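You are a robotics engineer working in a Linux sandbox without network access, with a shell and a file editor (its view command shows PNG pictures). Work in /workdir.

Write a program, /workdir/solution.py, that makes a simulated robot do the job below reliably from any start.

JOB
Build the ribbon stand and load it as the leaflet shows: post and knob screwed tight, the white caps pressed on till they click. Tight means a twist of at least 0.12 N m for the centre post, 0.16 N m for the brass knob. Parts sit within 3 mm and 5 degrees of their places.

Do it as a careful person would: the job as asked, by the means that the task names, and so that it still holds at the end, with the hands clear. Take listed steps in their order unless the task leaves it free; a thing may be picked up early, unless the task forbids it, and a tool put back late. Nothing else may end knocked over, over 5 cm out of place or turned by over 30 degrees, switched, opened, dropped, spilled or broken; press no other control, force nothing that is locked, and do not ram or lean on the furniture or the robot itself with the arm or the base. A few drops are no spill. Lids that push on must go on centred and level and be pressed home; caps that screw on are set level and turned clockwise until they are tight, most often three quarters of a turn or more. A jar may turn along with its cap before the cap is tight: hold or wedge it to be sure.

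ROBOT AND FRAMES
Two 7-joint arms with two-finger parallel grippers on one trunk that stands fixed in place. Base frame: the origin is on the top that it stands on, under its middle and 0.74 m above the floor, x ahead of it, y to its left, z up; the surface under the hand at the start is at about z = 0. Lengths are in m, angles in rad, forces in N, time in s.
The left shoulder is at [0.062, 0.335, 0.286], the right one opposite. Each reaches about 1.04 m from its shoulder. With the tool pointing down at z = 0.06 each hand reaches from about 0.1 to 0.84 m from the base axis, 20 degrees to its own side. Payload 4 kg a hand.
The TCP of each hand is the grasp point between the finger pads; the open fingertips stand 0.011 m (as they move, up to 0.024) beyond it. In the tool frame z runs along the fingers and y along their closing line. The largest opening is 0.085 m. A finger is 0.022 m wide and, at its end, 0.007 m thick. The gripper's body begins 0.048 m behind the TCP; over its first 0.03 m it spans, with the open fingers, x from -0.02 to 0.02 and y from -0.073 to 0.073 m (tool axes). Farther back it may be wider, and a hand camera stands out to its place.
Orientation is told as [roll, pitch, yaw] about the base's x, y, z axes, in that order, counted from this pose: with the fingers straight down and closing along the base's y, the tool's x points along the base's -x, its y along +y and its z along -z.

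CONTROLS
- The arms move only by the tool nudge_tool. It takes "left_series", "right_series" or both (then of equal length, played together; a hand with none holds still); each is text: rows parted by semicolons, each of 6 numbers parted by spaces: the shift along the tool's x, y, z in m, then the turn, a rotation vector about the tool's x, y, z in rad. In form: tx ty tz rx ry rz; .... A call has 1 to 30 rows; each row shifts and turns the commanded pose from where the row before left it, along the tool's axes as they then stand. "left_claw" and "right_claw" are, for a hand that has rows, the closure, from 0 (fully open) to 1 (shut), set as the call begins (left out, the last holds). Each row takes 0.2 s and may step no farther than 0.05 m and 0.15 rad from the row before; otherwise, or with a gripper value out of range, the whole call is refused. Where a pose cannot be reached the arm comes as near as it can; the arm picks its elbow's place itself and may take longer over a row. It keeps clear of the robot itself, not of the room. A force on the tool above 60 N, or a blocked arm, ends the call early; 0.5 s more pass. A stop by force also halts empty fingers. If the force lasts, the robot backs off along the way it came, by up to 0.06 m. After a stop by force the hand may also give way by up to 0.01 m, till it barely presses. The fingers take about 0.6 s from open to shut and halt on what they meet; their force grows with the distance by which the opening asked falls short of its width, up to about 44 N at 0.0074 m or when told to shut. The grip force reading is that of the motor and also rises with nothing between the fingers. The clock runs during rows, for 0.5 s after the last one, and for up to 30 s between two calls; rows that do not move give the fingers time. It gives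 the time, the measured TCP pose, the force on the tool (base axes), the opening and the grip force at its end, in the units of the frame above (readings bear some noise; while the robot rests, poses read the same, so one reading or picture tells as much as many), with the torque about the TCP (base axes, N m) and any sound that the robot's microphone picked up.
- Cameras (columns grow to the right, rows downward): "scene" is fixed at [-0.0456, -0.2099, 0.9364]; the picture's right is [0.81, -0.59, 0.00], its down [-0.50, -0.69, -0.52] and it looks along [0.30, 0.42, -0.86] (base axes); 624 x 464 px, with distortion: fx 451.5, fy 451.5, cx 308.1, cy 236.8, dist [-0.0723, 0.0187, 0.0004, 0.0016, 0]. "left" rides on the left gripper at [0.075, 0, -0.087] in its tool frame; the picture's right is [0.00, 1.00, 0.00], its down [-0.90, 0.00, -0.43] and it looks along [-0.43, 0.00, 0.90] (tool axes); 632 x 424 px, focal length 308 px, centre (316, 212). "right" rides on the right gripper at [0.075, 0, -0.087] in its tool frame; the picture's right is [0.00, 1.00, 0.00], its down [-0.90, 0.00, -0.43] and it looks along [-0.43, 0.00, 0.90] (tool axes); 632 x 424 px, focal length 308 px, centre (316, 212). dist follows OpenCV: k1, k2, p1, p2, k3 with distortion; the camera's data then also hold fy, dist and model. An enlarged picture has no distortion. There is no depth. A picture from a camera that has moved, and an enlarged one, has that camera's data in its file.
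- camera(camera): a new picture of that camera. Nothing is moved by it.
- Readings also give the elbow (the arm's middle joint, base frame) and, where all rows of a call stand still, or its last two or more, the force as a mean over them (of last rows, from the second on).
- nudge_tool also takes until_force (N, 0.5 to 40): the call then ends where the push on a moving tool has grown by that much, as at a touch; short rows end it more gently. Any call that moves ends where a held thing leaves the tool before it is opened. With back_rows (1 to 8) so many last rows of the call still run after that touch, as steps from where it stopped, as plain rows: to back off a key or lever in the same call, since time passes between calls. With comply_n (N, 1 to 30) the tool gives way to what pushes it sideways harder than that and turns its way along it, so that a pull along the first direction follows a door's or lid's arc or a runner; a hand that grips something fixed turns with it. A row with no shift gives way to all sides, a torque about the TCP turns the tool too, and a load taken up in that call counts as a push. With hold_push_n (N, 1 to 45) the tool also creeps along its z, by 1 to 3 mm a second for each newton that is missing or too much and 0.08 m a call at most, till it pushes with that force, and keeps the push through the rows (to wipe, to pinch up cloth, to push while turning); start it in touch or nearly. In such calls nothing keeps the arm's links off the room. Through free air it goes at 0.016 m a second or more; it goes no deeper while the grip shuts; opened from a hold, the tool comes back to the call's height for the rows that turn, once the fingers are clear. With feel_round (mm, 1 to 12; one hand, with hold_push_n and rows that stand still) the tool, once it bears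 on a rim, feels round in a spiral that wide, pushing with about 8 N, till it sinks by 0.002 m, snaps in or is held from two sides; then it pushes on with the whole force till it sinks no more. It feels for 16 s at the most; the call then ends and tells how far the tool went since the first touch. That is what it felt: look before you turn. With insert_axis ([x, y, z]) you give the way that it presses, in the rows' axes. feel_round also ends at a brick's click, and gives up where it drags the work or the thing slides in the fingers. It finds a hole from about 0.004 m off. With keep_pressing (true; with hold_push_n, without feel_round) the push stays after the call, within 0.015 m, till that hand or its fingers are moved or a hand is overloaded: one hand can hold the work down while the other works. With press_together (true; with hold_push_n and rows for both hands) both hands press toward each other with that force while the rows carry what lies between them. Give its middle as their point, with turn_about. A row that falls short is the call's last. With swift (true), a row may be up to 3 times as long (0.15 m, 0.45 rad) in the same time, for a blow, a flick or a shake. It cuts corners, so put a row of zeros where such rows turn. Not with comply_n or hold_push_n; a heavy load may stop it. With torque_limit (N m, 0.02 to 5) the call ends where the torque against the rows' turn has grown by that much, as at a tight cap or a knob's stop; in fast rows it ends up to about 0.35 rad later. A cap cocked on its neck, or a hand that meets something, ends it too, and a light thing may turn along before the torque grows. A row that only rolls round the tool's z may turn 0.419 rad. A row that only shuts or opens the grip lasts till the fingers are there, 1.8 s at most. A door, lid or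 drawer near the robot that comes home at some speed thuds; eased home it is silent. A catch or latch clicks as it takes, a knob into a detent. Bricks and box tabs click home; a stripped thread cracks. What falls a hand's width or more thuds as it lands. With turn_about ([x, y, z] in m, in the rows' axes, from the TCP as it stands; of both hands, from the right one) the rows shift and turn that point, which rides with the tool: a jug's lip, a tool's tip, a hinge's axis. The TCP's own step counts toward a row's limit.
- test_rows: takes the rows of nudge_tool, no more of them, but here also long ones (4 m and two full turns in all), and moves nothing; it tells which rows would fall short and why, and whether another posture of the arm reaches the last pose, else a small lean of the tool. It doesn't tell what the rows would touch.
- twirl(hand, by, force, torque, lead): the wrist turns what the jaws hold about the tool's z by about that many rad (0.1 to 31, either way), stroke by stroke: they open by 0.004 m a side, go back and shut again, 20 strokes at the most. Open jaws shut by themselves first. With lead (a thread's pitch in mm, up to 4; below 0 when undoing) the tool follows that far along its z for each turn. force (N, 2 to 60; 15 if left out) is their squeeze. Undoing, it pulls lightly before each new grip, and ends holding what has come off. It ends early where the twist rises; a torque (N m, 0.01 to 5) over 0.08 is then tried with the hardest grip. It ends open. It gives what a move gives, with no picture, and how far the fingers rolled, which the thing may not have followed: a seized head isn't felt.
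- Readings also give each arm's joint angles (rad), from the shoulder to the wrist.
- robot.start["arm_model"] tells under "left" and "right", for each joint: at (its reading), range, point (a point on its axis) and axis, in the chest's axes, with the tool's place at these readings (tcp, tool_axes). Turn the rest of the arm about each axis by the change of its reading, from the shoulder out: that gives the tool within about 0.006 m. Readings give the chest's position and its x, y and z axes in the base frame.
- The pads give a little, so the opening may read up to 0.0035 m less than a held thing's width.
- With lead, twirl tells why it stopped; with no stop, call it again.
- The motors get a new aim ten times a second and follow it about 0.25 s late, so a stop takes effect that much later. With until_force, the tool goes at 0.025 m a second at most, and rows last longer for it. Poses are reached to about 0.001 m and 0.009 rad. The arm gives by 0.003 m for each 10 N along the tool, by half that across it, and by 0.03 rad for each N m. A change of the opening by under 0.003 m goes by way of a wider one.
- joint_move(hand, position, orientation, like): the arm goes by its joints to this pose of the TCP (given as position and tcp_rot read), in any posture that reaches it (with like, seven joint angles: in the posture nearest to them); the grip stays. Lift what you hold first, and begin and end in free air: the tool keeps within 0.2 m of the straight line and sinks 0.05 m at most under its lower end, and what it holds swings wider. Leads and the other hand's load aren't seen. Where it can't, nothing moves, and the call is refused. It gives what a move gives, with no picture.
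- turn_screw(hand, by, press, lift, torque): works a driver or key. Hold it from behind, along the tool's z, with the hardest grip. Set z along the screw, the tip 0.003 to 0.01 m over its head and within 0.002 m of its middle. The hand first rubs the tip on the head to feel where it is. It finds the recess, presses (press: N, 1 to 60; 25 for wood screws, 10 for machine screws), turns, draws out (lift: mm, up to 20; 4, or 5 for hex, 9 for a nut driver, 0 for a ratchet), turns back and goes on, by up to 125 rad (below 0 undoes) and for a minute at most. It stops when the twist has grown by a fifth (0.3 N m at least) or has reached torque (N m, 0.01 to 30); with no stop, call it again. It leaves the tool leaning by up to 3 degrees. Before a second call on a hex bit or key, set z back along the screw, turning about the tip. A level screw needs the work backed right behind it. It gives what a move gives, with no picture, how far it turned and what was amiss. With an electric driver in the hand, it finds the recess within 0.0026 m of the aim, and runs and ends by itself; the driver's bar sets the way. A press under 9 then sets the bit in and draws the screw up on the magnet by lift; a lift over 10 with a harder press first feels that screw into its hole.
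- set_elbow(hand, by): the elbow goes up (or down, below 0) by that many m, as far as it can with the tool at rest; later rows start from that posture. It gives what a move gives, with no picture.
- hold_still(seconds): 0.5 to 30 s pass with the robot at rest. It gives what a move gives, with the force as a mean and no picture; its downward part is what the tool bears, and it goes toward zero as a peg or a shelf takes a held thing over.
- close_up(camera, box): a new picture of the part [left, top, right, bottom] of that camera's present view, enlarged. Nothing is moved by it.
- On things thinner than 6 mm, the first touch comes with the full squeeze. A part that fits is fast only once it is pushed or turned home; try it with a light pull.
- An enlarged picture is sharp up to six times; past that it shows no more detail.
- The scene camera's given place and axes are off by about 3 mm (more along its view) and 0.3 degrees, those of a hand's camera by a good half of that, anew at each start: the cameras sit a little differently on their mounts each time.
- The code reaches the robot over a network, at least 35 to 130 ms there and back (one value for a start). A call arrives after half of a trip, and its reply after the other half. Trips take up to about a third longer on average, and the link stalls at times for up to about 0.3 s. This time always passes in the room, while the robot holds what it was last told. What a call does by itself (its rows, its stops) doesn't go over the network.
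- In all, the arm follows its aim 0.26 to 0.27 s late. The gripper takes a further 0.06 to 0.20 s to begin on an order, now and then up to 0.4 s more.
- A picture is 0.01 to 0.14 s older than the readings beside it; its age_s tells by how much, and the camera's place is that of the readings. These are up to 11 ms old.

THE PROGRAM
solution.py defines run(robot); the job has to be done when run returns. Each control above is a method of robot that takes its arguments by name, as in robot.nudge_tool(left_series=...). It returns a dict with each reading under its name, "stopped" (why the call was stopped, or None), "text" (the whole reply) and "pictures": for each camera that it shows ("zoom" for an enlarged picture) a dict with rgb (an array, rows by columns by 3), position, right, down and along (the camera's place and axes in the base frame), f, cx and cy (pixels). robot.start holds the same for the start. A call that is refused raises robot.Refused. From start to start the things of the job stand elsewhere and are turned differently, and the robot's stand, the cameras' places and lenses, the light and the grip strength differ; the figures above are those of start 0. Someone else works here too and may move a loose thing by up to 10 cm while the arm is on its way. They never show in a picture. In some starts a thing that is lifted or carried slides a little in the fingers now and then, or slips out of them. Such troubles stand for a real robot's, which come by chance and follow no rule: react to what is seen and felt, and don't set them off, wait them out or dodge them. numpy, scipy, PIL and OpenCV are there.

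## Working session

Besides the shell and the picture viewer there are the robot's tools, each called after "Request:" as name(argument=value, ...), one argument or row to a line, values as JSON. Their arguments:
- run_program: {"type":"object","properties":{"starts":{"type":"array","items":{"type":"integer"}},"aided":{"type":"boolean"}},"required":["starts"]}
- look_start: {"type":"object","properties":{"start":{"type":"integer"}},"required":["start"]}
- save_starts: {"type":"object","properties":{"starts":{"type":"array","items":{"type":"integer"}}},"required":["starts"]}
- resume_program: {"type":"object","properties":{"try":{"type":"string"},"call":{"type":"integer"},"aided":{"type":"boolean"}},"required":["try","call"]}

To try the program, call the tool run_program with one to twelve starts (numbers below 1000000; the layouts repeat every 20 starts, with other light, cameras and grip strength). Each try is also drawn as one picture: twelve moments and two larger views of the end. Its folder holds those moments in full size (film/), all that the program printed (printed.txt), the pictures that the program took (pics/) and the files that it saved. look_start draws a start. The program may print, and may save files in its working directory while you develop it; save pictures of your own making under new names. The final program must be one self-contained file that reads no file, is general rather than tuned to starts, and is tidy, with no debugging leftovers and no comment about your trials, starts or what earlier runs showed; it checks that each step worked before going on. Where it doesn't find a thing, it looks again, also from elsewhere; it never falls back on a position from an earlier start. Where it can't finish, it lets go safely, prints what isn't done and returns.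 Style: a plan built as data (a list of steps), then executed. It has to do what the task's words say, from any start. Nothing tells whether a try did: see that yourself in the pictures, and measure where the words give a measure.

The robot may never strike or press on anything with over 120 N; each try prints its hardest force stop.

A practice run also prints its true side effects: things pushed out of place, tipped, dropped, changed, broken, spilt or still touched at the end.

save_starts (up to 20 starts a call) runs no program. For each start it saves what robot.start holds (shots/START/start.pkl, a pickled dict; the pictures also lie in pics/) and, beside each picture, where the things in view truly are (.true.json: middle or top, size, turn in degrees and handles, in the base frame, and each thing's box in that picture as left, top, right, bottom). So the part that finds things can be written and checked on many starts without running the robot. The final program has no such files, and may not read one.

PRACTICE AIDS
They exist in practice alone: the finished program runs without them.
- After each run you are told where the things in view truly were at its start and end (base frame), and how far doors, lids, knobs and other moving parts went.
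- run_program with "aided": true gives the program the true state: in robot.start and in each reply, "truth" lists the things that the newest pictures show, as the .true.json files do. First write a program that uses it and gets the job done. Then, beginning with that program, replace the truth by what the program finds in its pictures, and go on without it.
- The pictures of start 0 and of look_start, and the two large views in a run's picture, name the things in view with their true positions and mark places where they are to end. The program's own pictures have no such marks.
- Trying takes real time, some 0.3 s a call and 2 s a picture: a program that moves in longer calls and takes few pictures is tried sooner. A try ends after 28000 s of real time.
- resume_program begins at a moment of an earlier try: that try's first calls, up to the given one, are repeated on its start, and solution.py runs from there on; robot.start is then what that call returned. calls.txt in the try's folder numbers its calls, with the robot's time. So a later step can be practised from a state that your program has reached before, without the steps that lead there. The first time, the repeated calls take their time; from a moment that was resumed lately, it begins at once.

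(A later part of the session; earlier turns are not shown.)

```bash
cd /workdir && cat src/50* src/55*
```

```text
# ---------------------------------------------------------------- the arms

UPPER_ARM, FOREARM, HAND_LENGTH = 0.4208, 0.3143, 0.3095
STEADY = 0.6                # seconds for the hand to come to rest before a picture
HIGHEST = 0.3               # the TCP stays at or below this height
CLEARANCE = 0.015           # kept from all things on the way


class Arm:
    def __init__(self, robot, side):
        self.robot, self.side, self.sign = robot, side, 1 if side == 'left' else -1
        self.reply = robot.start
        chest = Pose(np.array(robot.start['chest position']), np.array(robot.start['chest axes']).T)
        first, second = robot.start['arm_model'][side]['point'][:2]
        self.shoulder = chest.world(at_height(first, second[2]))
        self.lens = Lens(np.full(3, 150, np.float32))
        self.part = self.held = None        # what it holds, and that part's pose in the tool's frame
        self.clicked = False

    def reading(self, name):
        return np.array(self.reply[f'{self.side}_{name}'], float)

    @property
    def pose(self):
        return Pose(self.reading('position'), Rotation.from_euler('xyz', self.reading('tcp_rot')).as_matrix() @ DOWN)

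    @property
    def width(self):
        return round(float(self.reading('gripper_width')), 3)

    def balls(self):
        hand = hand_balls(self.width)
        return hand if self.part is None else np.r_[hand, self.part.balls(self.held)]

    def rest(self, middle):
        """Where it waits, out of the way of work around this y."""
        aside = np.clip(middle - 0.6 - self.shoulder[1], 0.24 * self.sign, 0.24)
        return Pose(at_height(self.shoulder, 0.28) + 0.32 * toward(np.arcsin(aside / 0.32)), attitude(0.))

    def posture(self, pose):
        """The plain joint angles for this pose: the elbow up and the upper arm not twisted."""
        wrist = pose.world([0, 0, -HAND_LENGTH]) - self.shoulder
        reach, swing = np.linalg.norm(wrist), heading_of(wrist)
        elbow = np.arccos(np.clip((reach ** 2 - UPPER_ARM ** 2 - FOREARM ** 2) / (2 * UPPER_ARM * FOREARM), -1, 1))
        lift = np.arccos(wrist[2] / reach) - np.arctan2(FOREARM * np.sin(elbow), UPPER_ARM + FOREARM * np.cos(elbow))
        hand = (turn(UP * swing) @ turn([0, lift + elbow, 0])).T @ pose.R
        twist, bend, roll = heading_of(hand[:, 2]), np.arccos(min(hand[2, 2], 1)), -heading_of(hand[2])
        return np.array([-self.sign * swing, lift, 0, elbow, self.sign * twist, bend, self.sign * roll])

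    def poses_at(self, postures):
        """The hand's poses for a table of plain joint angles."""
        swing, lift, _, elbow, twist, bend, roll = (postures * [-self.sign, 1, 1, 1, self.sign, 1, self.sign]).T
        upper, fore = (Rotation.from_euler('ZY', np.c_[swing, pitch]) for pitch in (lift, lift + elbow))
        hand = fore * Rotation.from_euler('ZYZ', np.c_[twist, bend, roll + np.pi])
        places = self.shoulder + upper.apply(UP * UPPER_ARM) + fore.apply(UP * FOREARM) + hand.apply(UP * HAND_LENGTH)
        return list(map(Pose, places, hand.as_matrix()))

    def strain(self, pose):
        """A cost for working near the arm's limits; infinite beyond them."""
        swing, _, _, elbow, twist, bend, roll = np.abs(self.posture(pose))
        if swing > 2.2 or not 0.47 < elbow < 2.5 or twist > 1.9 or not 0.35 < bend < 1.95 or roll > 2.9:
            return np.inf
        return 0.1 * (roll / 2.75) ** 4 + 0.3 * max(0, 1 - elbow)

    def stopovers(self, end):
        """Poses above one end of a way, and farther out in the open, that the way may pass through."""
        outward = self.shoulder + 0.33 * toward(heading_of(end.p - self.shoulder))
        heights = [*np.arange(end.p[2] + 0.04, HIGHEST - 0.02, 0.05), HIGHEST]
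        poses = [Pose(at_height(end.p, z), end.R) for z in heights]
        poses += [Pose(at_height(place, z), attitude(end.heading))
                  for place in (end.p, outward, (0.3, end.p[1])) for z in (0.14, 0.22, HIGHEST)]
        return [pose for pose in poses if self.strain(pose) < np.inf]

    def route(self, goal, blocks, room):
        """Postures between which straight moves of the joints lead to the goal, with this room to spare; or None."""
        balls, ends = self.balls(), (self.pose, goal)
        postures = np.array([self.posture(pose) for pose in (*ends, *self.stopovers(ends[0]), *self.stopovers(goal))])
        at_ends = [(end, gaps(end, balls, blocks) - 0.002) for end in ends]
        wanted = np.min([gaps(end.shifted(2 * room * UP), balls, blocks) - 0.004 for end in ends], 0).clip(max=room)

        def is_clear(pose):
            allowed = [gap + 0.3 * np.linalg.norm(pose.p - end.p) for end, gap in at_ends]
            return (pose.world([0, 0, -HAND_LENGTH])[2] < HIGHEST + HAND_LENGTH + 0.02
                    and (gaps(pose, balls, blocks) >= np.min([wanted, *allowed], 0)).all())

        @lru_cache(None)
        def is_free(leg):
            poses = self.poses_at(np.linspace(*postures[list(leg)], int(lengths[leg] / 0.025) + 3)[1:-1])
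            return all(map(is_clear, poses[4::9] + poses))

        lengths = np.linalg.norm((postures[:, None] - postures) * [1, 1, 1, 1, 0.7, 0.7, 0.3], axis=2)
        costs = lengths + 0.15
        while True:
            to_go, onward = dijkstra(costs, indices=1, return_predecessors=True)
            if to_go[0] == np.inf:
                return None
            way = [0]
            while way[-1] != 1:
                way.append(onward[way[-1]])
            blocked = next((leg for leg in zip(way, way[1:]) if not is_free(leg)), None)
            if blocked is None:
                return postures[way]
            costs[blocked] = costs[blocked[::-1]] = np.inf

    # -- moving

    def call(self, control, **arguments):
        """Runs a control; returns why it was stopped, if it was."""
        try:
            self.reply = getattr(self.robot, control)(**arguments)
        except self.robot.Refused as refusal:
            raise Mishap(f'the robot refused a move ({refusal})') from refusal
        self.clicked |= any(sound in str(self.reply.get('heard')) for sound in ('snap', 'click'))
        if self.part is not None and self.width < self.part.kind.width - 0.007:
            lost, self.part, self.held = self.part, None, None
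            lost.pose, lost.last_seen = None, self.pose.p
            raise Mishap(f'the {lost.name} slipped out of the fingers')
        return self.reply['stopped']

    def send(self, rows, **options):
        for first in range(0, len(rows), 30):
            series = ';'.join(' '.join(f'{x:.6f}' for x in row) for row in rows[first:first + 30])
            stopped = self.call('nudge_tool', **{self.side + '_series': series}, **options)
            if stopped:
                return stopped
        return None

    def shift(self, by):
        """Moves in a straight line through free air."""
        goal, count = self.pose.p + by, int(np.linalg.norm(by) / 0.02) + 1
        stopped = self.send([np.r_[by @ self.pose.R / count, 0, 0, 0]] * count)
        if stopped or np.linalg.norm(self.pose.p - goal) > 0.015:
            raise Mishap(stopped or 'the hand fell short of its aim')

    def settle(self, goal, point=(0, 0, 0)):
        """Goes to a goal nearby so that a point of the tool's frame is closely in place, as seen from above."""
        aim = goal
        for _ in range(3):
            self.swing_to(aim, self.reading('joint angles'))
            error = at_height(goal.world(point) - self.pose.world(point), 0)
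            if np.linalg.norm(error) < 0.0007:
                break
            aim = aim.shifted(0.7 * error)

    def feel(self, by, force, step):
        """Goes straight until it meets that force; tells whether it did."""
        count = int(np.linalg.norm(by) / step) + 1
        return bool(self.send([np.r_[by @ self.pose.R / count, 0, 0, 0]] * count, until_force=force))

    def lower(self, depth, force, step=0.0015):
        return self.feel(-UP * max(depth, 0), force, step)

    def set_fingers(self, width):
        self.send([np.zeros(6)], **{self.side + '_claw': float(np.clip(1 - width / OPEN, 0, 1))})

    def twirl(self, by, torque):
        return self.call('twirl', hand=self.side, by=by, force=20., torque=torque, lead=THREAD_PITCH)

    def swing_to(self, pose, like=None):
        """Goes by the joints, into the plain posture or one like the given."""
        like = self.posture(pose) if like is None else like
        stopped = self.call('joint_move', hand=self.side, position=pose.p.tolist(), like=like.tolist(),
                            orientation=Rotation.from_matrix(pose.R @ DOWN).as_euler('xyz').tolist())
        if stopped:
            raise Mishap(stopped)

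    def untwist(self):
        """Turns the upper arm back, in small steps and with the hand in its place, where it has wandered round."""
        pose, now = self.pose, self.reading('joint angles')
        for share in np.linspace(0, 1, int(abs(now[2]) / 0.3 + 0.5) + 1)[1:]:
            self.swing_to(pose, now + share * wrapped(self.posture(pose) - now))

    def swing_along(self, route, goal):
        """Passes through the postures of a route, in short moves that cannot stray from it."""
        self.untwist()
        stops = []
        for here, there in zip(route, route[1:]):
            stops += list(np.linspace(here, there, int((np.abs(there - here) / ([0.7] * 6 + [2.5])).max()) + 2)[1:])
        for pose, like in zip([*self.poses_at(np.array(stops))[:-1], goal], stops):
            self.swing_to(pose, like)

    # -- looking

    def picture(self, data):
        return Picture(data, self.lens, [self.pose.world(block) for block in finger_blocks(self.width)])

    def look(self):
        self.call('hold_still', seconds=STEADY)
        return self.picture(self.robot.camera(camera=self.side)['pictures'][self.side])

    def zoom(self, points, border):
        """An enlarged picture of these points with a border round them."""
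        self.call('hold_still', seconds=STEADY)
        first = self.robot.start['pictures'][self.side]
        size = np.array(first['rgb'].shape[1::-1])
        seen = self.pose.carrying(CAMERA).local(points)
        depth = np.maximum(seen[:, 2:], 0.04)
        low, high = (size / 2 + first['f'] * (seen[:, :2] + side * border) / depth for side in (-1, 1))
        box = np.r_[np.clip(low.min(0), 0, size - 40), np.clip(high.max(0), 40, size)]
        data = self.robot.close_up(camera=self.side, box=box.astype(int).tolist())['pictures']['zoom']
        shrink = min(1., 4500 * depth.mean() / data['f'])
        rgb = cv2.resize(np.asarray(data['rgb'], np.uint8), None, fx=shrink, fy=shrink, interpolation=cv2.INTER_AREA)
        return self.picture({**data, 'rgb': rgb, **{key: data[key] * shrink for key in ('f', 'cx', 'cy')}})


# ---------------------------------------------------------------- choosing grasps

SPINS = np.arange(24) * np.pi / 12
LEANS = (0., 0.2, -0.2, 0.35, -0.35, 0.52, -0.52, 0.65, -0.65, 0.785, -0.785)
FINGER_ROOM = 0.011         # by how much the fingers open wider than a part


class Grasp(NamedTuple):
    cost: float
    arm: Arm
    pose: Pose              # of the hand
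    held: Pose              # of the part, in the tool's frame
    put_down: float = None  # the tilt at which the part must be put down for a better grasp


def slant_of(held):
    """The hand's lean once the part that it holds is upright."""
    return np.arctan2(held.R[0, 2], -held.R[2, 2])


def opening_for(part):
    return round(part.kind.width + FINGER_ROOM, 3)


def hand_on(part, lying, R, height, aside, floor, put_down):
    """The pose of a hand with axes R on the part, the part's pose in it, and the length that the pads hold.

    It grips at that height above the part's foot, that far aside along the tool's x, and stays above the floor.
    """
    shape, axis = part.shape, lying.R[:, 2]
    grip = lying.world([0.027 * (shape is PLATE), 0, height - shape.height / 2])
    squaring = turn(np.cross(R[:, 1], axis) * (axis @ R[:, 1]))
    squared = Pose(grip + squaring @ (lying.p - grip), squaring @ lying.R)
    floors = [(UP, floor + 0.002)]
    if put_down is not None:
        up = R @ attitude(0., slant_of(Pose(grip, R.T @ squared.R)) + put_down)[2]
        floors.append((up, squared.p @ up - half_height(shape, up @ squared.R) + 0.001))
    tip = grip + R @ [aside, 0, 0.007]
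    for up, level in floors:
        tip = tip + up * max(0, level + 0.011 * abs(R[:, 0] @ up) - tip @ up)
    stout = shape.levels[shape.radii > 0.85 * shape.radius] - squared.local(grip)[2]
    x, _, z = Pose(tip, R).local(grip + np.arange(stout.min(), stout.max(), 0.0005)[:, None] * squared.R[:, 2]).T
    pose = Pose(tip - fingertip(part.kind.width) * R[:, 2], R)
    return pose, pose.inverse().carrying(squared), 0.0005 * ((np.abs(x) < 0.011) & (z < 0)).sum()


def grasps(arm, part, blocks, put_down=None):
    """The ways to take the part so that it can be mounted, or else be put down at that tilt."""
    axis, found = part.pose.R[:, 2], []
    floors = sorted({0., MAT_TOP, floor_under(part.pose.p, blocks)})
    if part.is_long and abs(axis[2]) < 0.5:
        places = [(height, 0.) for height in (part.kind.grip, 0.075, 0.05, 0.095, 0.03, 0.01)]
    else:
        places = [(part.kind.grip, aside) for aside in (0., 0.005, -0.005)]
    if part.shape is PLATE:
        arms = [Pose(part.pose.p, part.pose.R @ turn(UP * a)) for a in RING_HEADINGS.values()]
        ways = [(lying, heading_of(lying.R[:, 0]) + flip) for lying in arms for flip in (0, np.pi)]
    else:
        ends_up = [part.pose, part.pose.overturned()][:1 + part.kind.reversible]
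        ways = [(lying, heading_of(axis) + spin) for lying in ends_up for spin in SPINS]
    for lying, heading in ways:
        axis = lying.R[:, 2]
        tilt = np.arctan2(-axis @ toward(heading), axis[2])
        askew = abs(axis @ toward(heading + np.pi / 2))
        for lean in (tilt, *LEANS[int(abs(tilt) < 0.05):]):
            lean = lean * (abs(lean) > 0.05)
            after = abs(wrapped(lean - tilt + (put_down or 0)))
            if askew > 0.5 or abs(lean) > 0.8 or after > (part.kind.slant if put_down is None else 0.85):
                continue
            for (height, aside), floor in product(places, floors):
                pose, held, hold = hand_on(part, lying, attitude(heading, lean), height, aside, floor, put_down)
                cost = arm.strain(pose) + arm.strain(pose.shifted(0.05 * UP)) if hold > 0.0035 else np.inf
                if cost < np.inf:
                    cost += crowding(pose, hand_balls(opening_for(part)), blocks)
                if cost < np.inf:
                    failed = [bad.R[:, 1] for bad in part.spoilt if apart(bad.p, pose.p) < 0.02]
                    cost += (0.5 * (abs(lean) + after) + 5 * max(0, askew - 0.04) + 60 * max(0, 0.012 - hold)
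                             + 0.04 * abs(wrapped(heading - arm.pose.heading)) + 60 * abs(aside)
                             + sum(2 * (pose.R[:, 1] @ closing) ** 6 for closing in failed))
                    found.append(Grasp(cost, arm, pose, held, put_down))
                    break
    return sorted(found, key=lambda grasp: grasp.cost)


def best_placing(arm, part, held, targets, rise, blocks, heading):
    """(cost, hand's pose) for the easiest of the part's target poses, each given with a cost of its own."""
    best = np.inf, None
    for cost, target in targets:
        pose = target.carrying(held.inverse())
        cost += 0.04 * abs(wrapped(pose.heading - heading))
        if cost < best[0]:
            cost += arm.strain(pose) + arm.strain(pose.shifted(rise * UP))
        if cost < best[0]:
            cost += crowding(pose, hand_balls(opening_for(part)), blocks)
        if cost < best[0]:
            best = cost, pose
    return best
```

```bash
cd /workdir && cat src/60* src/65*
```

```text
# ---------------------------------------------------------------- getting about and looking

LYING_CLARITY = 0.65        # the share of a lying post's or peg's edges that a picture usually shows


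class Looker:
    """Moves the hands about the table, one at a time, and finds things with their cameras."""

    def __init__(self, robot):
        self.arms = self.left, self.right = Arm(robot, 'left'), Arm(robot, 'right')
        self.scene = Scene([arm.shoulder for arm in self.arms])
        self.middle = (self.left.pose.p[1] + self.right.pose.p[1]) / 2      # the y of the workplace
        self.arm = None         # the arm at work; the other one is at rest

    def blocks(self, arm, without=None):
        """All that is in this arm's way, including the other arm's resting hand and forearm."""
        other = self.right if arm is self.left else self.left
        hand = other.rest(self.middle).p
        span = (hand - other.shoulder) / 2
        forearm = Block(*(hand - span)[:2], 2., 0.05, heading_of(span), np.hypot(*span[:2]))
        return np.r_[self.scene.blocks(without), [Block(*hand[:2], 2., 0.11), forearm]]

    def use(self, arm):
        if self.arm not in (arm, None):
            self.travel(self.arm.rest(self.middle))
        self.arm = arm

    def travel(self, goal, width=None):
        """Moves clear of everything; the fingers narrow to width before the move, or widen to it afterwards."""
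        arm = self.arm
        sag = 0. if arm.part is None else 0.2 * arm.part.shape.height       # how far a held part may slide down
        routes = (arm.route(goal, self.blocks(arm, arm.part), room) for room in (CLEARANCE + sag, CLEARANCE / 2))
        route = next((route for route in routes if route is not None), None)
        if route is None:
            raise NoWay('there is no free way for the hand')
        if width is not None and width < arm.width - 0.002:
            arm.set_fingers(width)
            return self.travel(goal)
        arm.swing_along(route, goal)
        if width is not None and width > arm.width + 0.002:
            arm.set_fingers(width)

    def viewpoints(self, arm, point, depth, earlier=(), heading=None):
        """Yields (cost, pose) for an open hand that sees the point from that depth, and from a new side."""
        heading = arm.pose.heading if heading is None else heading
        blocks, hiding, options = self.blocks(arm), self.sight_blocks(arm, point), []
        for spin, lean, x, y, back in product(wrapped(SPINS[::2]), (0, 0.4, -0.4), (0.01, 0.06), (0.07, -0.07),
                                              (0, 0.05, 0.1, 0.15)):
            R = attitude(heading + spin, lean)
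            pose = Pose(point - R @ [x, y, depth + back], R)
            way = unit(pose.world(CAMERA.p) - point)
            alike = sum(max(0, way @ unit(picture.camera.p - point) - 0.8) for picture in earlier)
            options.append((0.2 * abs(spin) + 0.5 * abs(lean) + 4 * back + 6 * alike + 3 * max(0, 0.8 - way[2])
                            + 0.3 * np.linalg.norm(pose.p - arm.reading('position')), pose))
        for cost, pose in sorted(options, key=lambda option: option[0]):
            if (pose.p[2] <= HIGHEST and arm.strain(pose) < np.inf
                    and gaps(pose, hand_balls(OPEN), blocks).min() > 0.025
                    and in_sight(pose.world(CAMERA.p), point + 0.005 * UP, hiding)):
                yield cost, pose

    def sight_blocks(self, arm, point):
        """What could hide a thing at this point, grown so that all of a small thing stays in view."""
        blocks = self.blocks(arm)
        away = distances(at_height(point, 0), blocks)[0]
        blocks[:, 3] += np.clip(away - 0.015, 0, 0.012)
        return blocks[away > 0.002]

    def choose_eye(self, point, depth):
        """Changes to the other arm where that sees the point much better."""
        def cost(arm):
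            return next(self.viewpoints(arm, point, depth), [np.inf])[0] + 0.4 * (arm is not self.arm)

        if cost(self.arm) > 0.7:
            self.use(min(sorted(self.arms, key=lambda arm: arm is not self.arm), key=cost))

    def go_and_see(self, point, depth, earlier=(), heading=None):
        for _, pose in islice(self.viewpoints(self.arm, point, depth, earlier, heading), 6):
            with suppress(NoWay):
                self.travel(pose, OPEN)
                return
        raise NoWay('the place cannot be seen')

    # -- the workplace

    def sweep(self, middle, x):
        """Pictures of the whole table from above; both arms end at rest."""
        pictures = []
        for arm in (self.right, self.left):
            for count in range(4):
                y = middle + 0.14 * (arm.sign * count - (arm is self.right))
                pose = Pose(np.array([x, y, HIGHEST]), attitude(np.pi / 2))
                if arm.strain(pose) < np.inf:
                    arm.swing_to(pose)
                    pictures.append(arm.look())
            arm.swing_to(arm.rest(self.middle))
        return pictures

    def survey(self):
        pictures = []
        for x, offset in ((0.32, 0.), (0.38, -0.04), (0.26, 0.05)):
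            pictures += self.sweep(self.middle + offset, x)
            for arm in self.arms:
                arm.lens.balance([picture for picture in pictures if picture.lens is arm.lens])
            try:
                self.scene.find_fixtures(pictures, [TopView(picture) for picture in pictures])
                break
            except Mishap as mishap:
                print(f'Looking again, as {mishap}.')
        else:
            raise Mishap('the workplace was not recognised')
        self.middle = self.scene.base.p[1]
        for arm in (self.right, self.left):
            self.use(arm)
            self.calibrate()
        views = [TopView(picture) for picture in pictures]
        self.scene.find_parts(pictures, views)
        self.scene.find_clutter(views)

    def take_stock(self):
        """Makes sure of the parts that were not seen, or are hard to tell, from high up."""
        for part in self.scene.parts:
            if part.pose is None or part.shape is CAP:
                with suppress(Mishap):
                    self.locate(part)

    def calibrate(self):
        """Learns how the camera sits on the hand, and just where the base is, from all round the base."""
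        arm, rough, pictures = self.arm, self.scene.base, []
        outward = heading_of(rough.p - arm.shoulder)
        for spin, depth in ((-2.2, 0.09), (-0.8, 0.2), (0.6, 0.09), (2., 0.17)):
            self.go_and_see(rough.p, depth, pictures, outward - arm.sign * spin)
            pictures.append(arm.look())

        def base_for(x):
            arm.lens.error = Pose(0.002 * x[:3], turn(0.004 * x[3:6]))
            return Pose(rough.p + [*0.005 * x[6:8], 0], turn(UP * 0.02 * x[8]) @ rough.R)

        def misfits(x):
            return np.concatenate([0.3 * x] + [o.misfit(base_for(x), *e) / 0.0003 for o, e in zip(outlines, edges)])

        x = np.zeros(9)
        poses = [best_fit(BASE, [rough], [p], grid(0.001, 0.007, 0.007, 0.004), 0.0007, FLAT_SLACK).pose
                 for p in pictures]
        for reach in (0.001, 0.001, 0.0007):
            outlines = [Outline(BASE, pose, picture) for pose, picture in zip(poses, pictures)]
            edges = [outline.nearest_edges(reach) for outline in outlines]
            x = least_squares(misfits, x, loss='soft_l1').x
            poses = [base_for(x)] * len(pictures)
        self.scene.base = base_for(x)

    def check_base(self):
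        """Follows the base, which stands loose, from a hand that is over it."""
        base = self.scene.base
        picture = self.arm.zoom(circle(BASE_RADIUS, base.p), 0.005)
        fit = best_fit(BASE, [base], [picture], grid(0.001, 0.004, 0.004), 0.0007, LEVEL_SLACK)
        if fit.share < BASE_SEEN:
            guesses = turned(base.p, heading_of(base.R[:, 0]) + np.arange(-1, 1.01, 0.08))
            fit = best_fit(BASE, guesses, [self.arm.look()], grid(0.004, 0.11, 0.11), 0.002, LEVEL_SLACK)
        if fit.share >= BASE_SEEN:
            self.scene.move_base(fit.pose)

    # -- single parts

    def inspect(self, part, guesses, spread):
        """The part's pose near these guesses, from close pictures, and how clearly it shows (about 1 if it is there).

        It is seen from two sides, and from up to four where that leaves doubt.
        """
        point, pictures, shape = guesses[0].p, [], part.shape
        depth = 0.06 + max(shape.height / 2, shape.radius) + spread
        ends = np.concatenate([part.ends(guess) for guess in guesses])
        step, keep = (0.004, 12) if spread > 0.02 else (0.002, 40 if shape.radius < 0.02 else 6)

        def view():
            self.go_and_see(point, depth, pictures)
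            pictures.append(self.arm.zoom(ends, shape.radius + spread + 0.005))

        self.choose_eye(point, depth)
        view()
        for views in (2, 3, 4):
            view()
            fit = best_fit(shape, guesses, pictures, grid(step, spread, spread), step / 2, FREE_SLACK, keep=keep)
            if views > 2 and shape is not PLATE:
                askew = best_fit(shape, [Pose(fit.pose.p, R) for R in ALL_TILTS], pictures,
                                 grid(0.002, 0.006, 0.006, 0.008), 0.001, FREE_SLACK, keep=keep)
                fit = max(fit, askew, key=lambda f: f.support)
            pose, _, share = refined(shape, fit.pose, pictures, FREE_SLACK, 0.001)
            clarity = share / (LYING_CLARITY if part.is_long and pose.R[2, 2] < 0.9 else part.kind.clarity)
            if not 0.4 < clarity < 0.85 - 0.1 * (views - 2):
                break
        return pose.overturned() if part.kind.reversible and pose.R[2, 2] < 0 else pose, clarity

    def measure(self, part, guesses, spread=0.012, needed=0.5):
        """Looks closely for the part near these guesses; tells whether it is there."""
        pose, clarity = self.inspect(part, guesses, spread)
        twins = [twin.pose for twin in self.scene.parts if twin is not part and twin.shape is part.shape]
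        taken = any(twin is not None and np.linalg.norm(twin.p - pose.p) < 0.012 for twin in twins)
        part.pose = pose if clarity >= needed and not taken else None
        return part.pose is not None

    def locate(self, part):
        """Finds the part: where it is thought to be, then round there, then all over the table."""
        if part.pose is not None:
            part.last_seen = part.pose.p
            standing = part.is_long and part.pose.R[2, 2] > 0.9
            if self.measure(part, [part.pose] + ([] if standing else self.scene.resting_poses(part, part.pose.p))):
                return
        if not self.search(part, 0.7 if part.setbacks % 3 < 2 else 0.55):
            raise Mishap(f'the {part.name} was not found')

    def search(self, part, needed):
        scene, tried = self.scene, []
        last_seen = at_height(scene.base.p if part.last_seen is None else part.last_seen, 0.02)
        around = last_seen + 0.1 * toward(np.arange(3) * 2.1 + part.setbacks)
        areas = [np.array([x, self.middle + y, 0.02]) for x in (0.15, 0.45) for y in np.arange(-0.55, 0.4, 0.18)]
        for area in [last_seen, *around, *sorted(areas, key=lambda a: apart(a, last_seen))]:
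            with suppress(NoWay):
                self.choose_eye(area, 0.2)
                self.go_and_see(area, 0.2)
                for place in scene.sightings([TopView(self.arm.look())], part.colour, min(part.shape.radius, 0.03))[:2]:
                    if all(apart(place, other) > 0.01 + 0.03 * part.is_long for other in tried):
                        tried.append(place)
                        if self.measure(part, scene.resting_poses(part, place), 0.018 + 0.042 * part.is_long, needed):
                            return True
        return False


# ---------------------------------------------------------------- handling parts

ATTEMPTS = 9
PUSH = 0.04                 # how far a hand goes to push a part free
GRIP_SLACK = np.array([0.001, 0.0003, 0.0004, 0.01, 0.02, 0.02])       # along and about the tool's axes
SLIDE_SLACK = np.array([0.001, 0.0003, 0.002, 0.01, 0.05, 0.02])


class Handler(Looker):
    """Picks parts up, stands them upright and lets go of them."""

    def seat(self, step, part):
        """The part's pose when mounted."""
        return self.scene.base.carrying(Pose(SEATS[step.seat] + UP * (step.foot + part.shape.height / 2), np.eye(3)))

    def mounting(self, arm, step, part, held, heading):
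        """(cost, pose) of the hand that has the part on its seat, or as near as the peg lets it."""
        seat = self.seat(step, part)
        if part.shape is PLATE:
            spins = heading_of(seat.R[:, 0]) + SPINS[::8]
        else:
            spins = heading_of(attitude(heading, slant_of(held)) @ held.R[:, 0]) + SPINS
        targets = [(0., pose) for pose in turned(seat.p, spins)]
        if part.is_roll:
            lift = step.entry - step.foot - part.shape.height / 2 - held.p[2] - 0.042
            targets += [(1.5, pose) for pose in turned(seat.p + UP * lift, spins) if lift > 0]
        return best_placing(arm, part, held, targets, step.entry - step.foot + 0.015, self.blocks(arm, part), heading)

    def putting_down(self, arm, part, held, tilt, heading):
        """(cost, pose) of the hand that rests the part, at that tilt, on a free spot of the mat."""
        blocks, R = self.blocks(arm, part), attitude(0., slant_of(held) + tilt) @ held.R
        spots = self.scene.mat.world(grid(0.04, 0.08, 0.32)) * [1, 1, 0] + UP * MAT_TOP
        room = distances(spots, blocks[blocks[:, 2] > 0.015]).min(1)
        costs = 0.1 / room.clip(0.001, 0.15) + np.abs(apart(spots, arm.shoulder) - 0.42)

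        def handy(lying):
            """Whether a hand could take it from there, leaning toward its foot if it is on its side."""
            hands = (Pose(lying.p + 0.03 * UP, attitude(heading_of(lying.R[:, 2]) + flip, lean))
                     for flip, lean in ((0., -0.785), (np.pi, 0.785)))
            return abs(R[2, 2]) > 0.9 or any(
                arm.strain(hand) < np.inf and crowding(hand, hand_balls(opening_for(part)), blocks) < np.inf
                for hand in hands)

        places = [(costs[i], Pose(spots[i] + UP * half_height(part.shape, R[:, 2]), turn(UP * spin) @ R))
                  for i in costs.argsort()[:12] for spin in SPINS[::2]
                  if room[i] > part.shape.radius + np.hypot(*R[:2, 2]) * part.shape.height / 2 + 0.005]
        targets = [(cost + 500 * gap, lying.shifted((0.001 + gap) * UP))
                   for cost, lying in places if handy(lying) for gap in (0., 0.003, 0.01)]
        return best_placing(arm, part, held, targets, 0.04, blocks, heading)

    def choose_grasp(self, step, part):
        """The easiest grasp that mounts the part, or else one that brings it nearer to upright."""
        upside_down = part.pose.R[2, 2] < -0.5
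        for tilts in ([None], [0.], [np.pi / 2, -np.pi / 2], [np.pi] * int(upside_down)):
            best = Grasp(np.inf, None, None, None)
            for arm, tilt in product(sorted(self.arms, key=lambda arm: arm is not self.arm), tilts):
                change, slants = 0.5 * (arm is not self.arm), set()
                for grasp in grasps(arm, part, self.blocks(arm, part), tilt) if change < best.cost else []:
                    slant = round(slant_of(grasp.held), 1), part.shape is PLATE and grasp.held.p[0] > 0
                    if grasp.cost + change < best.cost and slant not in slants:
                        slants.add(slant)
                        cost, _ = (self.mounting(arm, step, part, grasp.held, grasp.pose.heading) if tilt is None else
                                   self.putting_down(arm, part, grasp.held, tilt, grasp.pose.heading))
                        best = min(best, grasp._replace(cost=grasp.cost + change + cost), key=lambda g: g.cost)
            if best.cost < np.inf:
                return best
        return None

    def push_free(self, part):
        """Pushes a part that the fingers cannot get round out into the open, with a shut hand."""
        axis, options = part.pose.R[:, 2], []
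        low = part.pose.p[2] - half_height(part.shape, axis) + 0.004
        for arm, way in product(self.arms, toward(heading_of(axis) + SPINS[::2])):
            blocks = self.blocks(arm, part)
            before, *after = (gaps(part.pose.shifted(way * PUSH * share), part.balls(ORIGIN),
                                   blocks[blocks[:, 2] > low]).min() for share in (0, 0.5, 1))
            if min(after) < min(before - 0.001, 0.003):
                continue
            behind = at_height(part.pose.p - way * (half_height(part.shape, way @ part.pose.R) + 0.019), low)
            for spin, lean in product(SPINS[::6], LEANS):
                R = attitude(heading_of(way) + spin, lean)
                poses = [Pose(behind + 0.011 * abs(lean) * UP - fingertip(0.) * R[:, 2] + shift, R)
                         for shift in (0.03 * UP, 0 * UP, way * PUSH)]
                cost = sum(arm.strain(pose) + crowding(pose, hand_balls(0.), blocks) for pose in poses)
                options.append((cost + abs(lean) - 100 * min(after[-1], 0.03), arm, poses))
        cost, arm, poses = min(options, key=lambda option: option[0], default=(np.inf, None, None))
        if cost == np.inf:
            raise Mishap(f'the hands cannot get at the {part.name}')
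        self.use(arm)
        self.travel(poses[0], 0.)
        if not arm.lower(0.03, 4., 0.003):
            arm.feel(poses[2].p - poses[1].p, 6., 0.002)
            part.pose = part.pose.shifted(0.75 * at_height(arm.pose.p - poses[1].p, 0))
            arm.shift(0.1 * (poses[1].p - arm.pose.p))
        self.withdraw(part)

    def pick_up(self, part, grasp):
        self.use(grasp.arm)
        arm, spoilt = self.arm, part.spoilt
        part.spoilt += (grasp.pose,)
        over = part.block().top + 0.018 - grasp.pose.world([0, 0, fingertip(part.kind.width)])[2]
        self.travel(grasp.pose.shifted(UP * over), opening_for(part))
        picture = arm.zoom(part.ends(part.pose), part.shape.radius + 0.01)
        still = refined(part.shape, part.pose, [picture], LEVEL_SLACK, 0.0015)
        if still.share < 0.42 * part.kind.clarity or apart(still.pose.p, part.pose.p) > 0.0025:
            part.spoilt = spoilt if part.setbacks < 2 else part.spoilt
            raise Mishap(f'the {part.name} is no longer where it was seen')
        if arm.lower(arm.pose.p[2] - grasp.pose.p[2] - 0.003, 5., 0.004):
            raise Mishap(f'a finger met something beside the {part.name}')
        arm.settle(grasp.pose)
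        arm.set_fingers(0.)
        if not -0.005 < arm.width - part.kind.width < 0.003:
            raise Mishap(f'the fingers did not close squarely on the {part.name}')
        arm.part, arm.held = part, grasp.held.shifted((grasp.pose.p - arm.pose.p) @ arm.pose.R * [1, 0, 1])
        self.lift_clear()
        part.spoilt = ()

    def foot(self):
        """Where the lowest point of the held part is, under the middle of its foot."""
        part, pose = self.arm.part, self.arm.pose.carrying(self.arm.held)
        return at_height(part.ends(pose)[0], pose.p[2] - half_height(part.shape, pose.R[:, 2]))

    def lift_clear(self):
        """Lifts the held part straight off, or out of, whatever is under it."""
        blocks, foot = self.blocks(self.arm, self.arm.part), self.foot()
        beneath = (distances(at_height(foot, 0), blocks)[0] < 0.001) & (blocks[:, 2] < 0.16)
        self.arm.shift(UP * max(0., blocks[beneath, 2].max() + 0.015 - foot[2]))

    def check_grip(self):
        """Measures how the part sits in the fingers, where it may have sunk or swung; tells whether that is clear."""
        arm, shape = self.arm, self.arm.part.shape
        size = max(shape.height / 2, min(shape.radius, 0.03))
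        picture = arm.zoom(arm.part.ends(arm.pose.carrying(arm.held)), shape.radius + 0.008 + 0.3 * size)
        expected, pads, axes = arm.pose.carrying(arm.held), arm.pose.world([0, 0, 0.01]), arm.pose.R
        swung = [Pose(pads + R @ (expected.p - pads) - 0.4 * size * UP, R @ expected.R)
                 for R in turn(np.outer(np.arange(-0.6, 0.61, 0.0012 / size), axes[:, 1]))]
        still = refined(shape, expected, [picture], GRIP_SLACK, 0.001, axes)
        sunk, astray = (best_fit(shape, swung, [picture], shifts, 0.0007, SLIDE_SLACK, axes, keep=10) for shifts in
                        (grid(0.0008, z=0.5 * size), grid(0.0015, 0.3 * size, 0, 0.5 * size) @ axes.T))
        fit, _ = max(zip((still, sunk, astray), (0., 0.1, 0.18)), key=lambda entry: entry[0].share - entry[1])
        arm.held = arm.pose.inverse().carrying(fit.pose)
        return fit.share > (0.15 if shape is CAP else 0.55 * arm.part.kind.clarity)

    def let_go(self):
        arm, part = self.arm, self.arm.part
        part.pose = arm.pose.carrying(arm.held)
        arm.part = arm.held = None
        arm.set_fingers(opening_for(part))

    def withdraw(self, part):
        """Raises the open fingers until they are above the part."""
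        arm = self.arm
        arm.shift(UP * (part.block().top + 0.02 - arm.pose.world([0, 0, fingertip(arm.width)])[2]))

    def put_down(self, tilts):
        """Rests the held part on the mat, at the first of these tilts that is possible."""
        arm, part = self.arm, self.arm.part
        self.check_grip()
        poses = (self.putting_down(arm, part, arm.held, tilt, arm.pose.heading)[1] for tilt in tilts)
        pose = next((pose for pose in poses if pose is not None), None)
        if pose is None:
            raise Mishap('there is no free spot on the mat')
        self.travel(pose.shifted(0.02 * UP))
        arm.lower(0.035, 2.5, 0.0012)
        self.let_go()
        self.withdraw(part)

    def fetch(self, step, part):
        """Ends with the located part in a hand, held so that it can be mounted."""
        for _ in range(ATTEMPTS):
            grasp = self.choose_grasp(step, part)
            if grasp is None:
                self.push_free(part)
            else:
                self.pick_up(part, grasp)
                if grasp.put_down is None:
                    return
                self.put_down([grasp.put_down])
            self.locate(part)
        raise Mishap(f'the {part.name} could not be stood upright')

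    def free_hand(self):
        """After a mishap: puts down what the hand holds, or else opens and raises it."""
        arm = self.arm
        with suppress(Mishap):
            arm.call('hold_still', seconds=1.)      # shows whether the part is still there
        if arm.part is not None:
            self.lift_clear()
            self.put_down([0., np.pi / 2, -np.pi / 2, np.pi])
        else:
            if arm.reading('grip_force') > 3:
                arm.set_fingers(min(OPEN, arm.width + FINGER_ROOM))
            arm.shift(UP * np.clip(HIGHEST - arm.pose.p[2], 0, 0.07))
```

```bash
cd /workdir && cat src/70* dev/wrap.py dev/build.sh dev/sum.sh dev/lg.sh dev/ed.py
```

```text
# ---------------------------------------------------------------- doing the job

def likeliest(misses):
    """The offset from a seat at which a part is most likely to go in, after misses at these offsets."""
    offsets = grid(0.0003, 0.004, 0.004)
    chance = np.exp(-apart(offsets, 0 * UP) / 0.001)
    for miss in misses:
        chance *= 1 - 0.85 * np.exp(-(apart(offsets, miss) / 0.0011) ** 4)
    return offsets[chance.argmax()]


class Job(Handler):
    def lined_up(self, step, height):
        """The hand's pose that has the held part's foot at this height over its seat, and the lowest such height."""
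        arm = self.arm
        _, seated = self.mounting(arm, step, arm.part, arm.held, arm.pose.heading)
        if seated is None:
            raise Mishap(f'the {arm.part.name} sits too crooked in the fingers')
        lowest = arm.part.ends(seated.carrying(arm.held))[0, 2]
        return seated.shifted(UP * (height - lowest)), lowest

    def centre(self, step, height, offset=0.):
        arm = self.arm
        arm.settle(self.lined_up(step, height)[0].shifted(offset), arm.part.ends(arm.held)[0])

    def descend(self, step, short_by, offset):
        """Lowers the held part, by touch; tells whether its foot came within short_by of its end."""
        entry = BASE_TOP + step.entry
        _, lowest = self.lined_up(step, entry)
        self.centre(step, entry + 0.004, offset)
        for _ in range(6):
            height = self.foot()[2]
            if height > lowest + 0.03:
                self.arm.lower(min(0.045, height - lowest - 0.005), 3., 0.003)
            else:
                self.arm.lower(height - lowest + 0.003 * (lowest < BASE_TOP + step.foot + 0.001), 3.)
                if self.foot()[2] < lowest + short_by:
                    return True
            if self.foot()[2] > entry - 0.0045:
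                break
            self.centre(step, self.foot()[2] + 0.001)
        return False

    def engage(self, step, short_by):
        """Brings the held part onto its seat, feeling round for it if need be."""
        arm, part, entry, misses = self.arm, self.arm.part, BASE_TOP + step.entry, []
        self.travel(self.lined_up(step, entry + 0.02)[0])
        for _ in range(4):
            self.check_base()
            if not self.check_grip():
                raise Mishap(f'it is not clear how the {part.name} sits in the fingers')
            above, _ = self.lined_up(step, entry + 0.02)
            if apart(above.p, arm.pose.p) > 0.006 or abs(wrapped(above.heading - arm.pose.heading)) > 0.1:
                self.travel(above)
            for _ in range(1 if part.shape is PLATE else 3):
                if self.descend(step, short_by, likeliest(misses)):
                    return
                misses.append(self.foot() - self.seat(step, part).p)
                arm.shift(UP * max(0.004, entry + 0.004 - self.foot()[2]))
                if self.foot()[2] > entry + 0.008:      # it met something early, so it has sunk in the fingers
                    break
            self.lift_clear()
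        raise Mishap(f'the {part.name} does not go onto its seat')

    def is_set_on(self, step, part):
        """Whether the part is on its seat, even if not yet home."""
        return (apart(part.pose.p, self.seat(step, part).p) < 0.005 and part.pose.R[2, 2] > 0.97
                and BASE_TOP + step.foot - 0.004 < part.ends(part.pose)[0, 2] < BASE_TOP + step.entry - 0.002)

    def reach_over(self, part, place, height, width):
        """Brings an empty hand straight down over a part that is set on, until its fingertips are at that height."""
        place = at_height(place, height + fingertip(width))
        poses = [Pose(place, attitude(self.arm.pose.heading + spin)) for spin in sorted(wrapped(SPINS), key=abs)]
        blocks = self.blocks(self.arm, part)
        pose = min(poses, key=lambda pose: self.arm.strain(pose) + crowding(pose, hand_balls(width), blocks))
        self.travel(pose.shifted(UP * max(0.01, part.block().top + 0.015 - height)), width)
        if self.arm.lower(self.arm.pose.p[2] - place[2] - 0.002, 5., 0.003):
            raise Mishap(f'a finger met something beside the {part.name}')
        self.arm.settle(pose)

    # -- the ways of mounting that PLAN names

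    def slide_home(self, step, part):
        self.fetch(step, part)
        self.engage(step, 0.005)
        if part.is_roll and apart(self.foot(), self.seat(step, part).p) > 0.0008:
            self.centre(step, self.foot()[2] + 0.001)
        self.let_go()
        self.withdraw(part)

    def click_on(self, step, part):
        for arm in self.arms:
            arm.clicked = False
        if not self.is_set_on(step, part):
            self.fetch(step, part)
            self.engage(step, 0.006)
            if not self.arm.clicked:
                self.arm.lower(0.008, 6., 0.001)
            self.let_go()
            self.withdraw(part)
        if not self.arm.clicked:
            self.reach_over(part, part.pose.p, part.block().top + 0.005, 0.)
            self.arm.lower(0.018, 14., 0.001)
            self.withdraw(part)

    def screw_on(self, step, part):
        if not self.is_set_on(step, part):
            self.fetch(step, part)
            self.engage(step, step.entry - step.foot - 0.0028)
            self.let_go()
            self.withdraw(part)
            self.locate(part)
            if not self.is_set_on(step, part):
                raise Mishap(f'the {part.name} did not stay on its thread')
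        self.reach_over(part, self.scene.base.p, part.ends(part.pose)[0, 2] + part.kind.grip - 0.007, opening_for(part))
        arm, stopped = self.arm, None
        for _ in range(4):
            stopped = stopped or arm.twirl(31., step.torque)
        if stopped and step.extra:
            arm.twirl(1.5, step.extra)
        self.withdraw(part)
        if 'rose to the torque' not in str(stopped):
            raise Mishap(f'the {part.name} did not come tight ({stopped})')

    # -- steps

    def confirm(self, step, part):
        """Looks whether the part sits in its place."""
        seat = part.pose = self.seat(step, part)
        if not self.measure(part, [seat], 0.005):
            part.pose = seat
            raise Mishap(f'the {part.name} is not seen in its place')
        off = part.pose.p - seat.p
        aside = 0.0022 if part.is_roll else 0.005       # all but the rolls are centred by their seats
        if np.hypot(*off[:2]) > aside or abs(off[2]) > 0.0022 or part.pose.R[2, 2] < np.cos(0.08):
            raise Mishap(f'the {part.name} does not sit right')
        part.mounted = True

    def carry_out(self, step):
        alike = [p for p in self.scene.parts if p.name == f'{step.colour} {step.kind}' and not p.mounted]
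        for attempt in range(ATTEMPTS + len(alike)):
            part = min(alike, key=lambda p: (p.pose is None or not self.is_set_on(step, p), p.setbacks // 2))
            try:
                if attempt:
                    self.free_hand()
                self.locate(part)
                getattr(self, step.how)(step, part)
                self.confirm(step, part)
                return
            except Mishap as mishap:
                part.setbacks += 1
                print(f'Setback: {mishap}.')
        raise Mishap(f'the {part.name} could not be mounted')

    def leave(self):
        """Ends with the hands empty and clear of everything."""
        if self.arm is None:
            return
        with suppress(Mishap):
            self.free_hand()
        with suppress(Mishap):
            if self.arm.part is not None:
                part = self.arm.part
                self.arm.lower(self.foot()[2], 2.5, 0.003)
                self.let_go()
                self.withdraw(part)
        with suppress(Mishap):
            self.travel(self.arm.rest(self.middle))


def run(robot):
    job, steps = Job(robot), list(PLAN)
    try:
        job.survey()
        job.take_stock()
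        while steps:
            job.carry_out(steps[0])
            steps.pop(0)
        print('The ribbon stand is built and loaded.')
    except Mishap as mishap:
        print(f'Stopping, as {mishap}. Not mounted: ' + ', '.join(f'{step.colour} {step.kind}' for step in steps) + '.')
    job.leave()

# ======================= DEV WRAPPER (not part of the solution) =======================
import time as _t, pickle as _pk, os as _os, traceback as _tb, sys as _sys
cv2.setNumThreads(1)
np.set_printoptions(precision=4,suppress=True,linewidth=200)
_LOG=open('log.txt','w'); _S={'clock':0,'n':0,'k':0,'depth':0,'job':None,'t0':_t.time()}
def _log(*a): _LOG.write('%4d %6.1f '%(_S['n'],_S['clock'])+' '.join(str(x) for x in a)+'\n'); _LOG.flush()
_print=print
def print(*a): _log('PRINT',*a); str(a[0]).startswith('Setback') or _print(*[str(x)[:100] for x in a])
def _ps(p):
    if p is None: return 'None'
    return '%s ax%s'%(p.p.round(4),p.R[:,2].round(3))
def rotvec_of(m): return Rotation.from_matrix(m).as_rotvec()
Pose.lean=property(lambda s:np.arctan2(s.R[2,0],-s.R[2,2]))
def _hp(p): return 'None' if p is None else '%s h%.2f l%.2f'%(p.p.round(4),wrapped(p.heading),p.lean)
def _pic(p): return dict(rgb=cv2.imencode('.jpg',p.rgb,[cv2.IMWRITE_JPEG_QUALITY,97,cv2.IMWRITE_JPEG_SAMPLING_FACTOR,cv2.IMWRITE_JPEG_SAMPLING_FACTOR_444])[1],f=p.f,centre=p.centre,given=tuple(p.given),error=tuple(p.lens.error),grey=p.lens.grey,clear=cv2.imencode('.png',p.clear)[1])
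def _shape(s): return [k for k,v in globals().items() if v is s][0]
def _true(p):
    T=[np.array(t['centre'])-p for t in _S.get('truth') or [] if 'centre' in t]; d=min(T,key=np.linalg.norm,default=None)
    return '' if d is None or np.linalg.norm(d)>0.02 else 'true-fit %s'%(d*1000).round(1)
def _wrapfit(name):
    f=globals()[name]
    def g(shape,start,pictures,*a,**k):
        _S['depth']+=1
        try: r=f(shape,start,pictures,*a,**k)
        finally: _S['depth']-=1
        fr=_sys._getframe(1); who=fr.f_code.co_name
        if _S['depth']==0 and not who.startswith('find_'):
            who+='<'+fr.f_back.f_code.co_name
            g0=start[0] if isinstance(start,list) else start; _S['k']+=1
            _log('  fit',_S['k'],who,_shape(shape),_ps(r.pose),'share %.2f sup %.3f'%(r.share,r.support),'d',((r.pose.p-g0.p)*1000).round(1),_true(r.pose.p))
            arm=_S['job'].arm
            _FITS.append(dict(k=_S['k'],who=who,shape=_shape(shape),guess=tuple(g0),pose=tuple(r.pose),share=r.share,pics=[_pic(p) for p in pictures],tool=tuple(arm.pose),width=arm.width,step=_S.get('step'),truth=_S.get('truth')))
        return r
    globals()[name]=g
_FITS=[]
for _n in ('best_fit','refined'): _wrapfit(_n)
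def _wrap(cls,name,after=None,before=None):
    f=getattr(cls,name)
    def g(self,*a,**k):
        if before: _log(before(self,*a,**k))
        r=f(self,*a,**k)
        if after: _log(after(self,r,*a,**k))
        return r
    setattr(cls,name,g)
def _state(a): return '%s %s q3 %.1f q7 %.1f'%(a.side[0],_hp(a.pose),*a.reading('joint angles')[[2,6]])
_LAST=99
class _Done(BaseException): pass
def _step(s,step):
  _S['step']=tuple(step); _save(s)
  if sum(p.mounted for p in s.scene.parts)>=_LAST: raise _Done()
  return '=== %s  cpu %.0f real %.0f'%(tuple(step),_t.process_time(),_t.time()-_S['t0'])
_STATES={}
def _save(j):
    _STATES[_S['n']]=dict(step=_S.get('step'),base=tuple(j.scene.base),mat=tuple(j.scene.mat),fixed=[tuple(b) for b in j.scene.fixed],clutter=[tuple(b) for b in j.scene.clutter],parts=[(None if p.pose is None else tuple(p.pose),p.mounted) for p in j.scene.parts],lens=[(a.lens.grey,tuple(a.lens.error)) for a in j.arms],arm=j.arm.side)
_wrap(Job,'carry_out',before=_step)
_wrap(Job,'survey',lambda s,r:'\n'.join('   %s %s'%(p.name,_ps(p.pose)) for p in s.scene.parts)+'\n   blocks %d'%len(s.scene.clutter))
_wrap(Job,'calibrate',lambda s,r:'calib %s %s %s base %s yaw %.4f'%(s.arm.side,s.arm.lens.error.p*1000,rotvec_of(s.arm.lens.error.R)*1000,s.scene.base.p,heading_of(s.scene.base.R[:,0])))
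_wrap(Job,'choose_grasp',lambda s,r,*a:'PRINT no grasp' if r is None else ' grasp %s cost %.2f %s held %s slant %.2f put %s'%(r.arm.side,r.cost,_hp(r.pose),r.held.p,slant_of(r.held),r.put_down))
_wrap(Job,'check_grip',lambda s,r,*a:' held now %s'%_ps(s.arm.held),lambda s,*a:' held was %s w %.4f'%(_ps(s.arm.held),s.arm.reading('gripper_width')))
_wrap(Job,'travel',lambda s,r,g,*a,**k:'    travel %s err %s'%(_state(s.arm),((s.arm.pose.p-g.p)*1000).round(1)))
_wrap(Arm,'settle',lambda s,r,g,point=(0,0,0),**k:'    settle err %s rot %s'%(((s.pose.world(point)-g.world(point))*1000).round(1),(rotvec_of(s.pose.R@g.R.T)*1000).round()))
_wrap(Arm,'lower',lambda s,r,*a,**k:'   lower %s -> %s %s F%s foot %s'%(np.round(a,4),r,s.pose.p,s.reading('contact_force'),None if s.part is None else _S['job'].foot()))
0 and _wrap(Arm,'swing_to',lambda s,r,g,*a:'    swing %s err %s'%(_state(s),((s.pose.p-g.p)*1000).round(1)))
_wrap(Job,'inspect',lambda s,r,*a:'   inspect -> %s clarity %.2f'%(_ps(r[0]),r[1]))
_wrap(Arm,'set_fingers',lambda s,r,w:'    fingers %.3f -> %.4f %s N F%s %s'%(w,s.reading('gripper_width'),s.reading('grip_force'),s.reading('contact_force'),s.pose.p))
_init=Job.__init__
def _jinit(s,r): _init(s,r); _S['job']=s
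Job.__init__=_jinit
class _Robot:
    def __init__(s,r): s._r=r; s.start=r.start; s.Refused=r.Refused
    def __getattr__(s,name):
        def f(**k):
            _S['n']+=1
            r=getattr(s._r,name)(**k)
            if 'clock' in r: _S['clock']=r['clock']
            for _a in ('left','right'):
                _q=r.get(_a+'_joint angles')
                if _q is not None and abs(_q[2])>1.1 and _S['n']>20: _log('TWIST',_a,np.round(_q,2))
            if r.get('heard'): _log('HEARD',r['heard'])
            if r.get('stopped') and not ('until_force' in k and 'force on the tool changed' in r['stopped']): _log('STOPPED',name,r['stopped'])
            if name=='twirl': _log('TWIRL',k,r.get('fingers rolled'),r.get('strokes'),r[k['hand']+'_position'],r[k['hand']+'_tcp_rot'])
            if r.get('truth'): _S['truth']=r['truth']
            return r
        return f
def _restore(j):
    st=_pk.load(open(_RESUME[0]+'/states.pkl','rb'))[_RESUME[1]]; _S['n']=_RESUME[1]
    j.scene.base,j.scene.mat=Pose(*st['base']),Pose(*st['mat']); j.scene.fixed=[Block(*b) for b in st['fixed']]; j.scene.clutter=[Block(*b) for b in st['clutter']]
    for p,(pose,m) in zip(j.scene.parts,st['parts']): p.pose,p.mounted=(None if pose is None else Pose(*pose)),m
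    for a,(g,e) in zip(j.arms,st['lens']): a.lens.grey,a.lens.error=g,Pose(*e)
    j.arm=getattr(j,st['arm']); j.middle=j.scene.base.p[1]; del PLAN[:sum(p.mounted for p in j.scene.parts)]
_run=run
_RESUME=None
def run(robot):
    if _RESUME: Job.survey=_restore; Job.take_stock=lambda s:None
    try: _run(_Robot(robot))
    except _Done: pass
    except BaseException: _log(_tb.format_exc()); _print(_tb.format_exc()[-200:])
    finally:
        import resource; _log('END cpu %.0f real %.0f mem %d'%(_t.process_time(),_t.time()-_S['t0'],resource.getrusage(0).ru_maxrss//1024))
        _pk.dump(_FITS,open('fits.pkl','wb')); _pk.dump(_STATES,open('states.pkl','wb'))
#!/bin/bash
# build.sh [final] [extra python line]
cd /workdir
if [ "$1" = final ]; then cat src/*.py > solution.py; else cat src/*.py dev/wrap.py > solution.py; [ -n "$1" ] && echo "$1" >> solution.py; fi
python -c "compile(open('/workdir/solution.py').read(),'s','exec')" && wc -l solution.py
#!/bin/bash
for d in /workdir/runs/$(printf %03d $1)_*; do echo "## $(basename $d)"; grep -E "PRINT|STOPPED|END|Error|TWIST|HEARD" $d/log.txt | grep -vE "rose to the torque|Stopping" | cut -c1-${2:-150} | uniq -f2 -c | sed 's/^ *1 /  /; s/PRINT Setback://'; done
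#!/bin/bash
# lg.sh run start from to [grep -v pattern]
awk -v a=$3 -v b=$4 '$1>=a && $1<=b' /workdir/runs/$(printf %03d $1)_start$2/log.txt | grep -vE "${5:-settle|travel|held was|inspect ->}" | sed -E 's/ +/ /g; s/^ ?([0-9]+) [0-9.]+ /\1 /; s/ sup [0-9.-]+//; s/\[ /[/g; s/ \]/]/g' | cut -c1-170
def sub(f,a,b,n=1):
    import glob
    f=glob.glob('/workdir/src/%s*'%f)[0] if f[0].isdigit() else f
    s=open(f).read(); assert s.count(a)==n,(f,a,s.count(a)); open(f,'w').write(s.replace(a,b))
def func(f,name,new):
    """replace def/class-method 'name' (up to the next def/comment/class at same or lower indent)"""
    import glob,re
    f=glob.glob('/workdir/src/%s*'%f)[0]; L=open(f).read().split('\n')
    idx=[i for i,l in enumerate(L) if re.match(r'\s*(def|class) %s\b'%name,l)]; assert len(idx)==1,(name,idx)
    i=idx[0]; ind=len(L[i])-len(L[i].lstrip()); j=i+1
    while j<len(L) and (not L[j].strip() or len(L[j])-len(L[j].lstrip())>ind): j+=1
    k=j
    while not L[k-1].strip(): k-=1
    L[i:(k if new else j)]=new.strip('\n').split('\n') if new else []
    open(f,'w').write('\n'.join(L))
```

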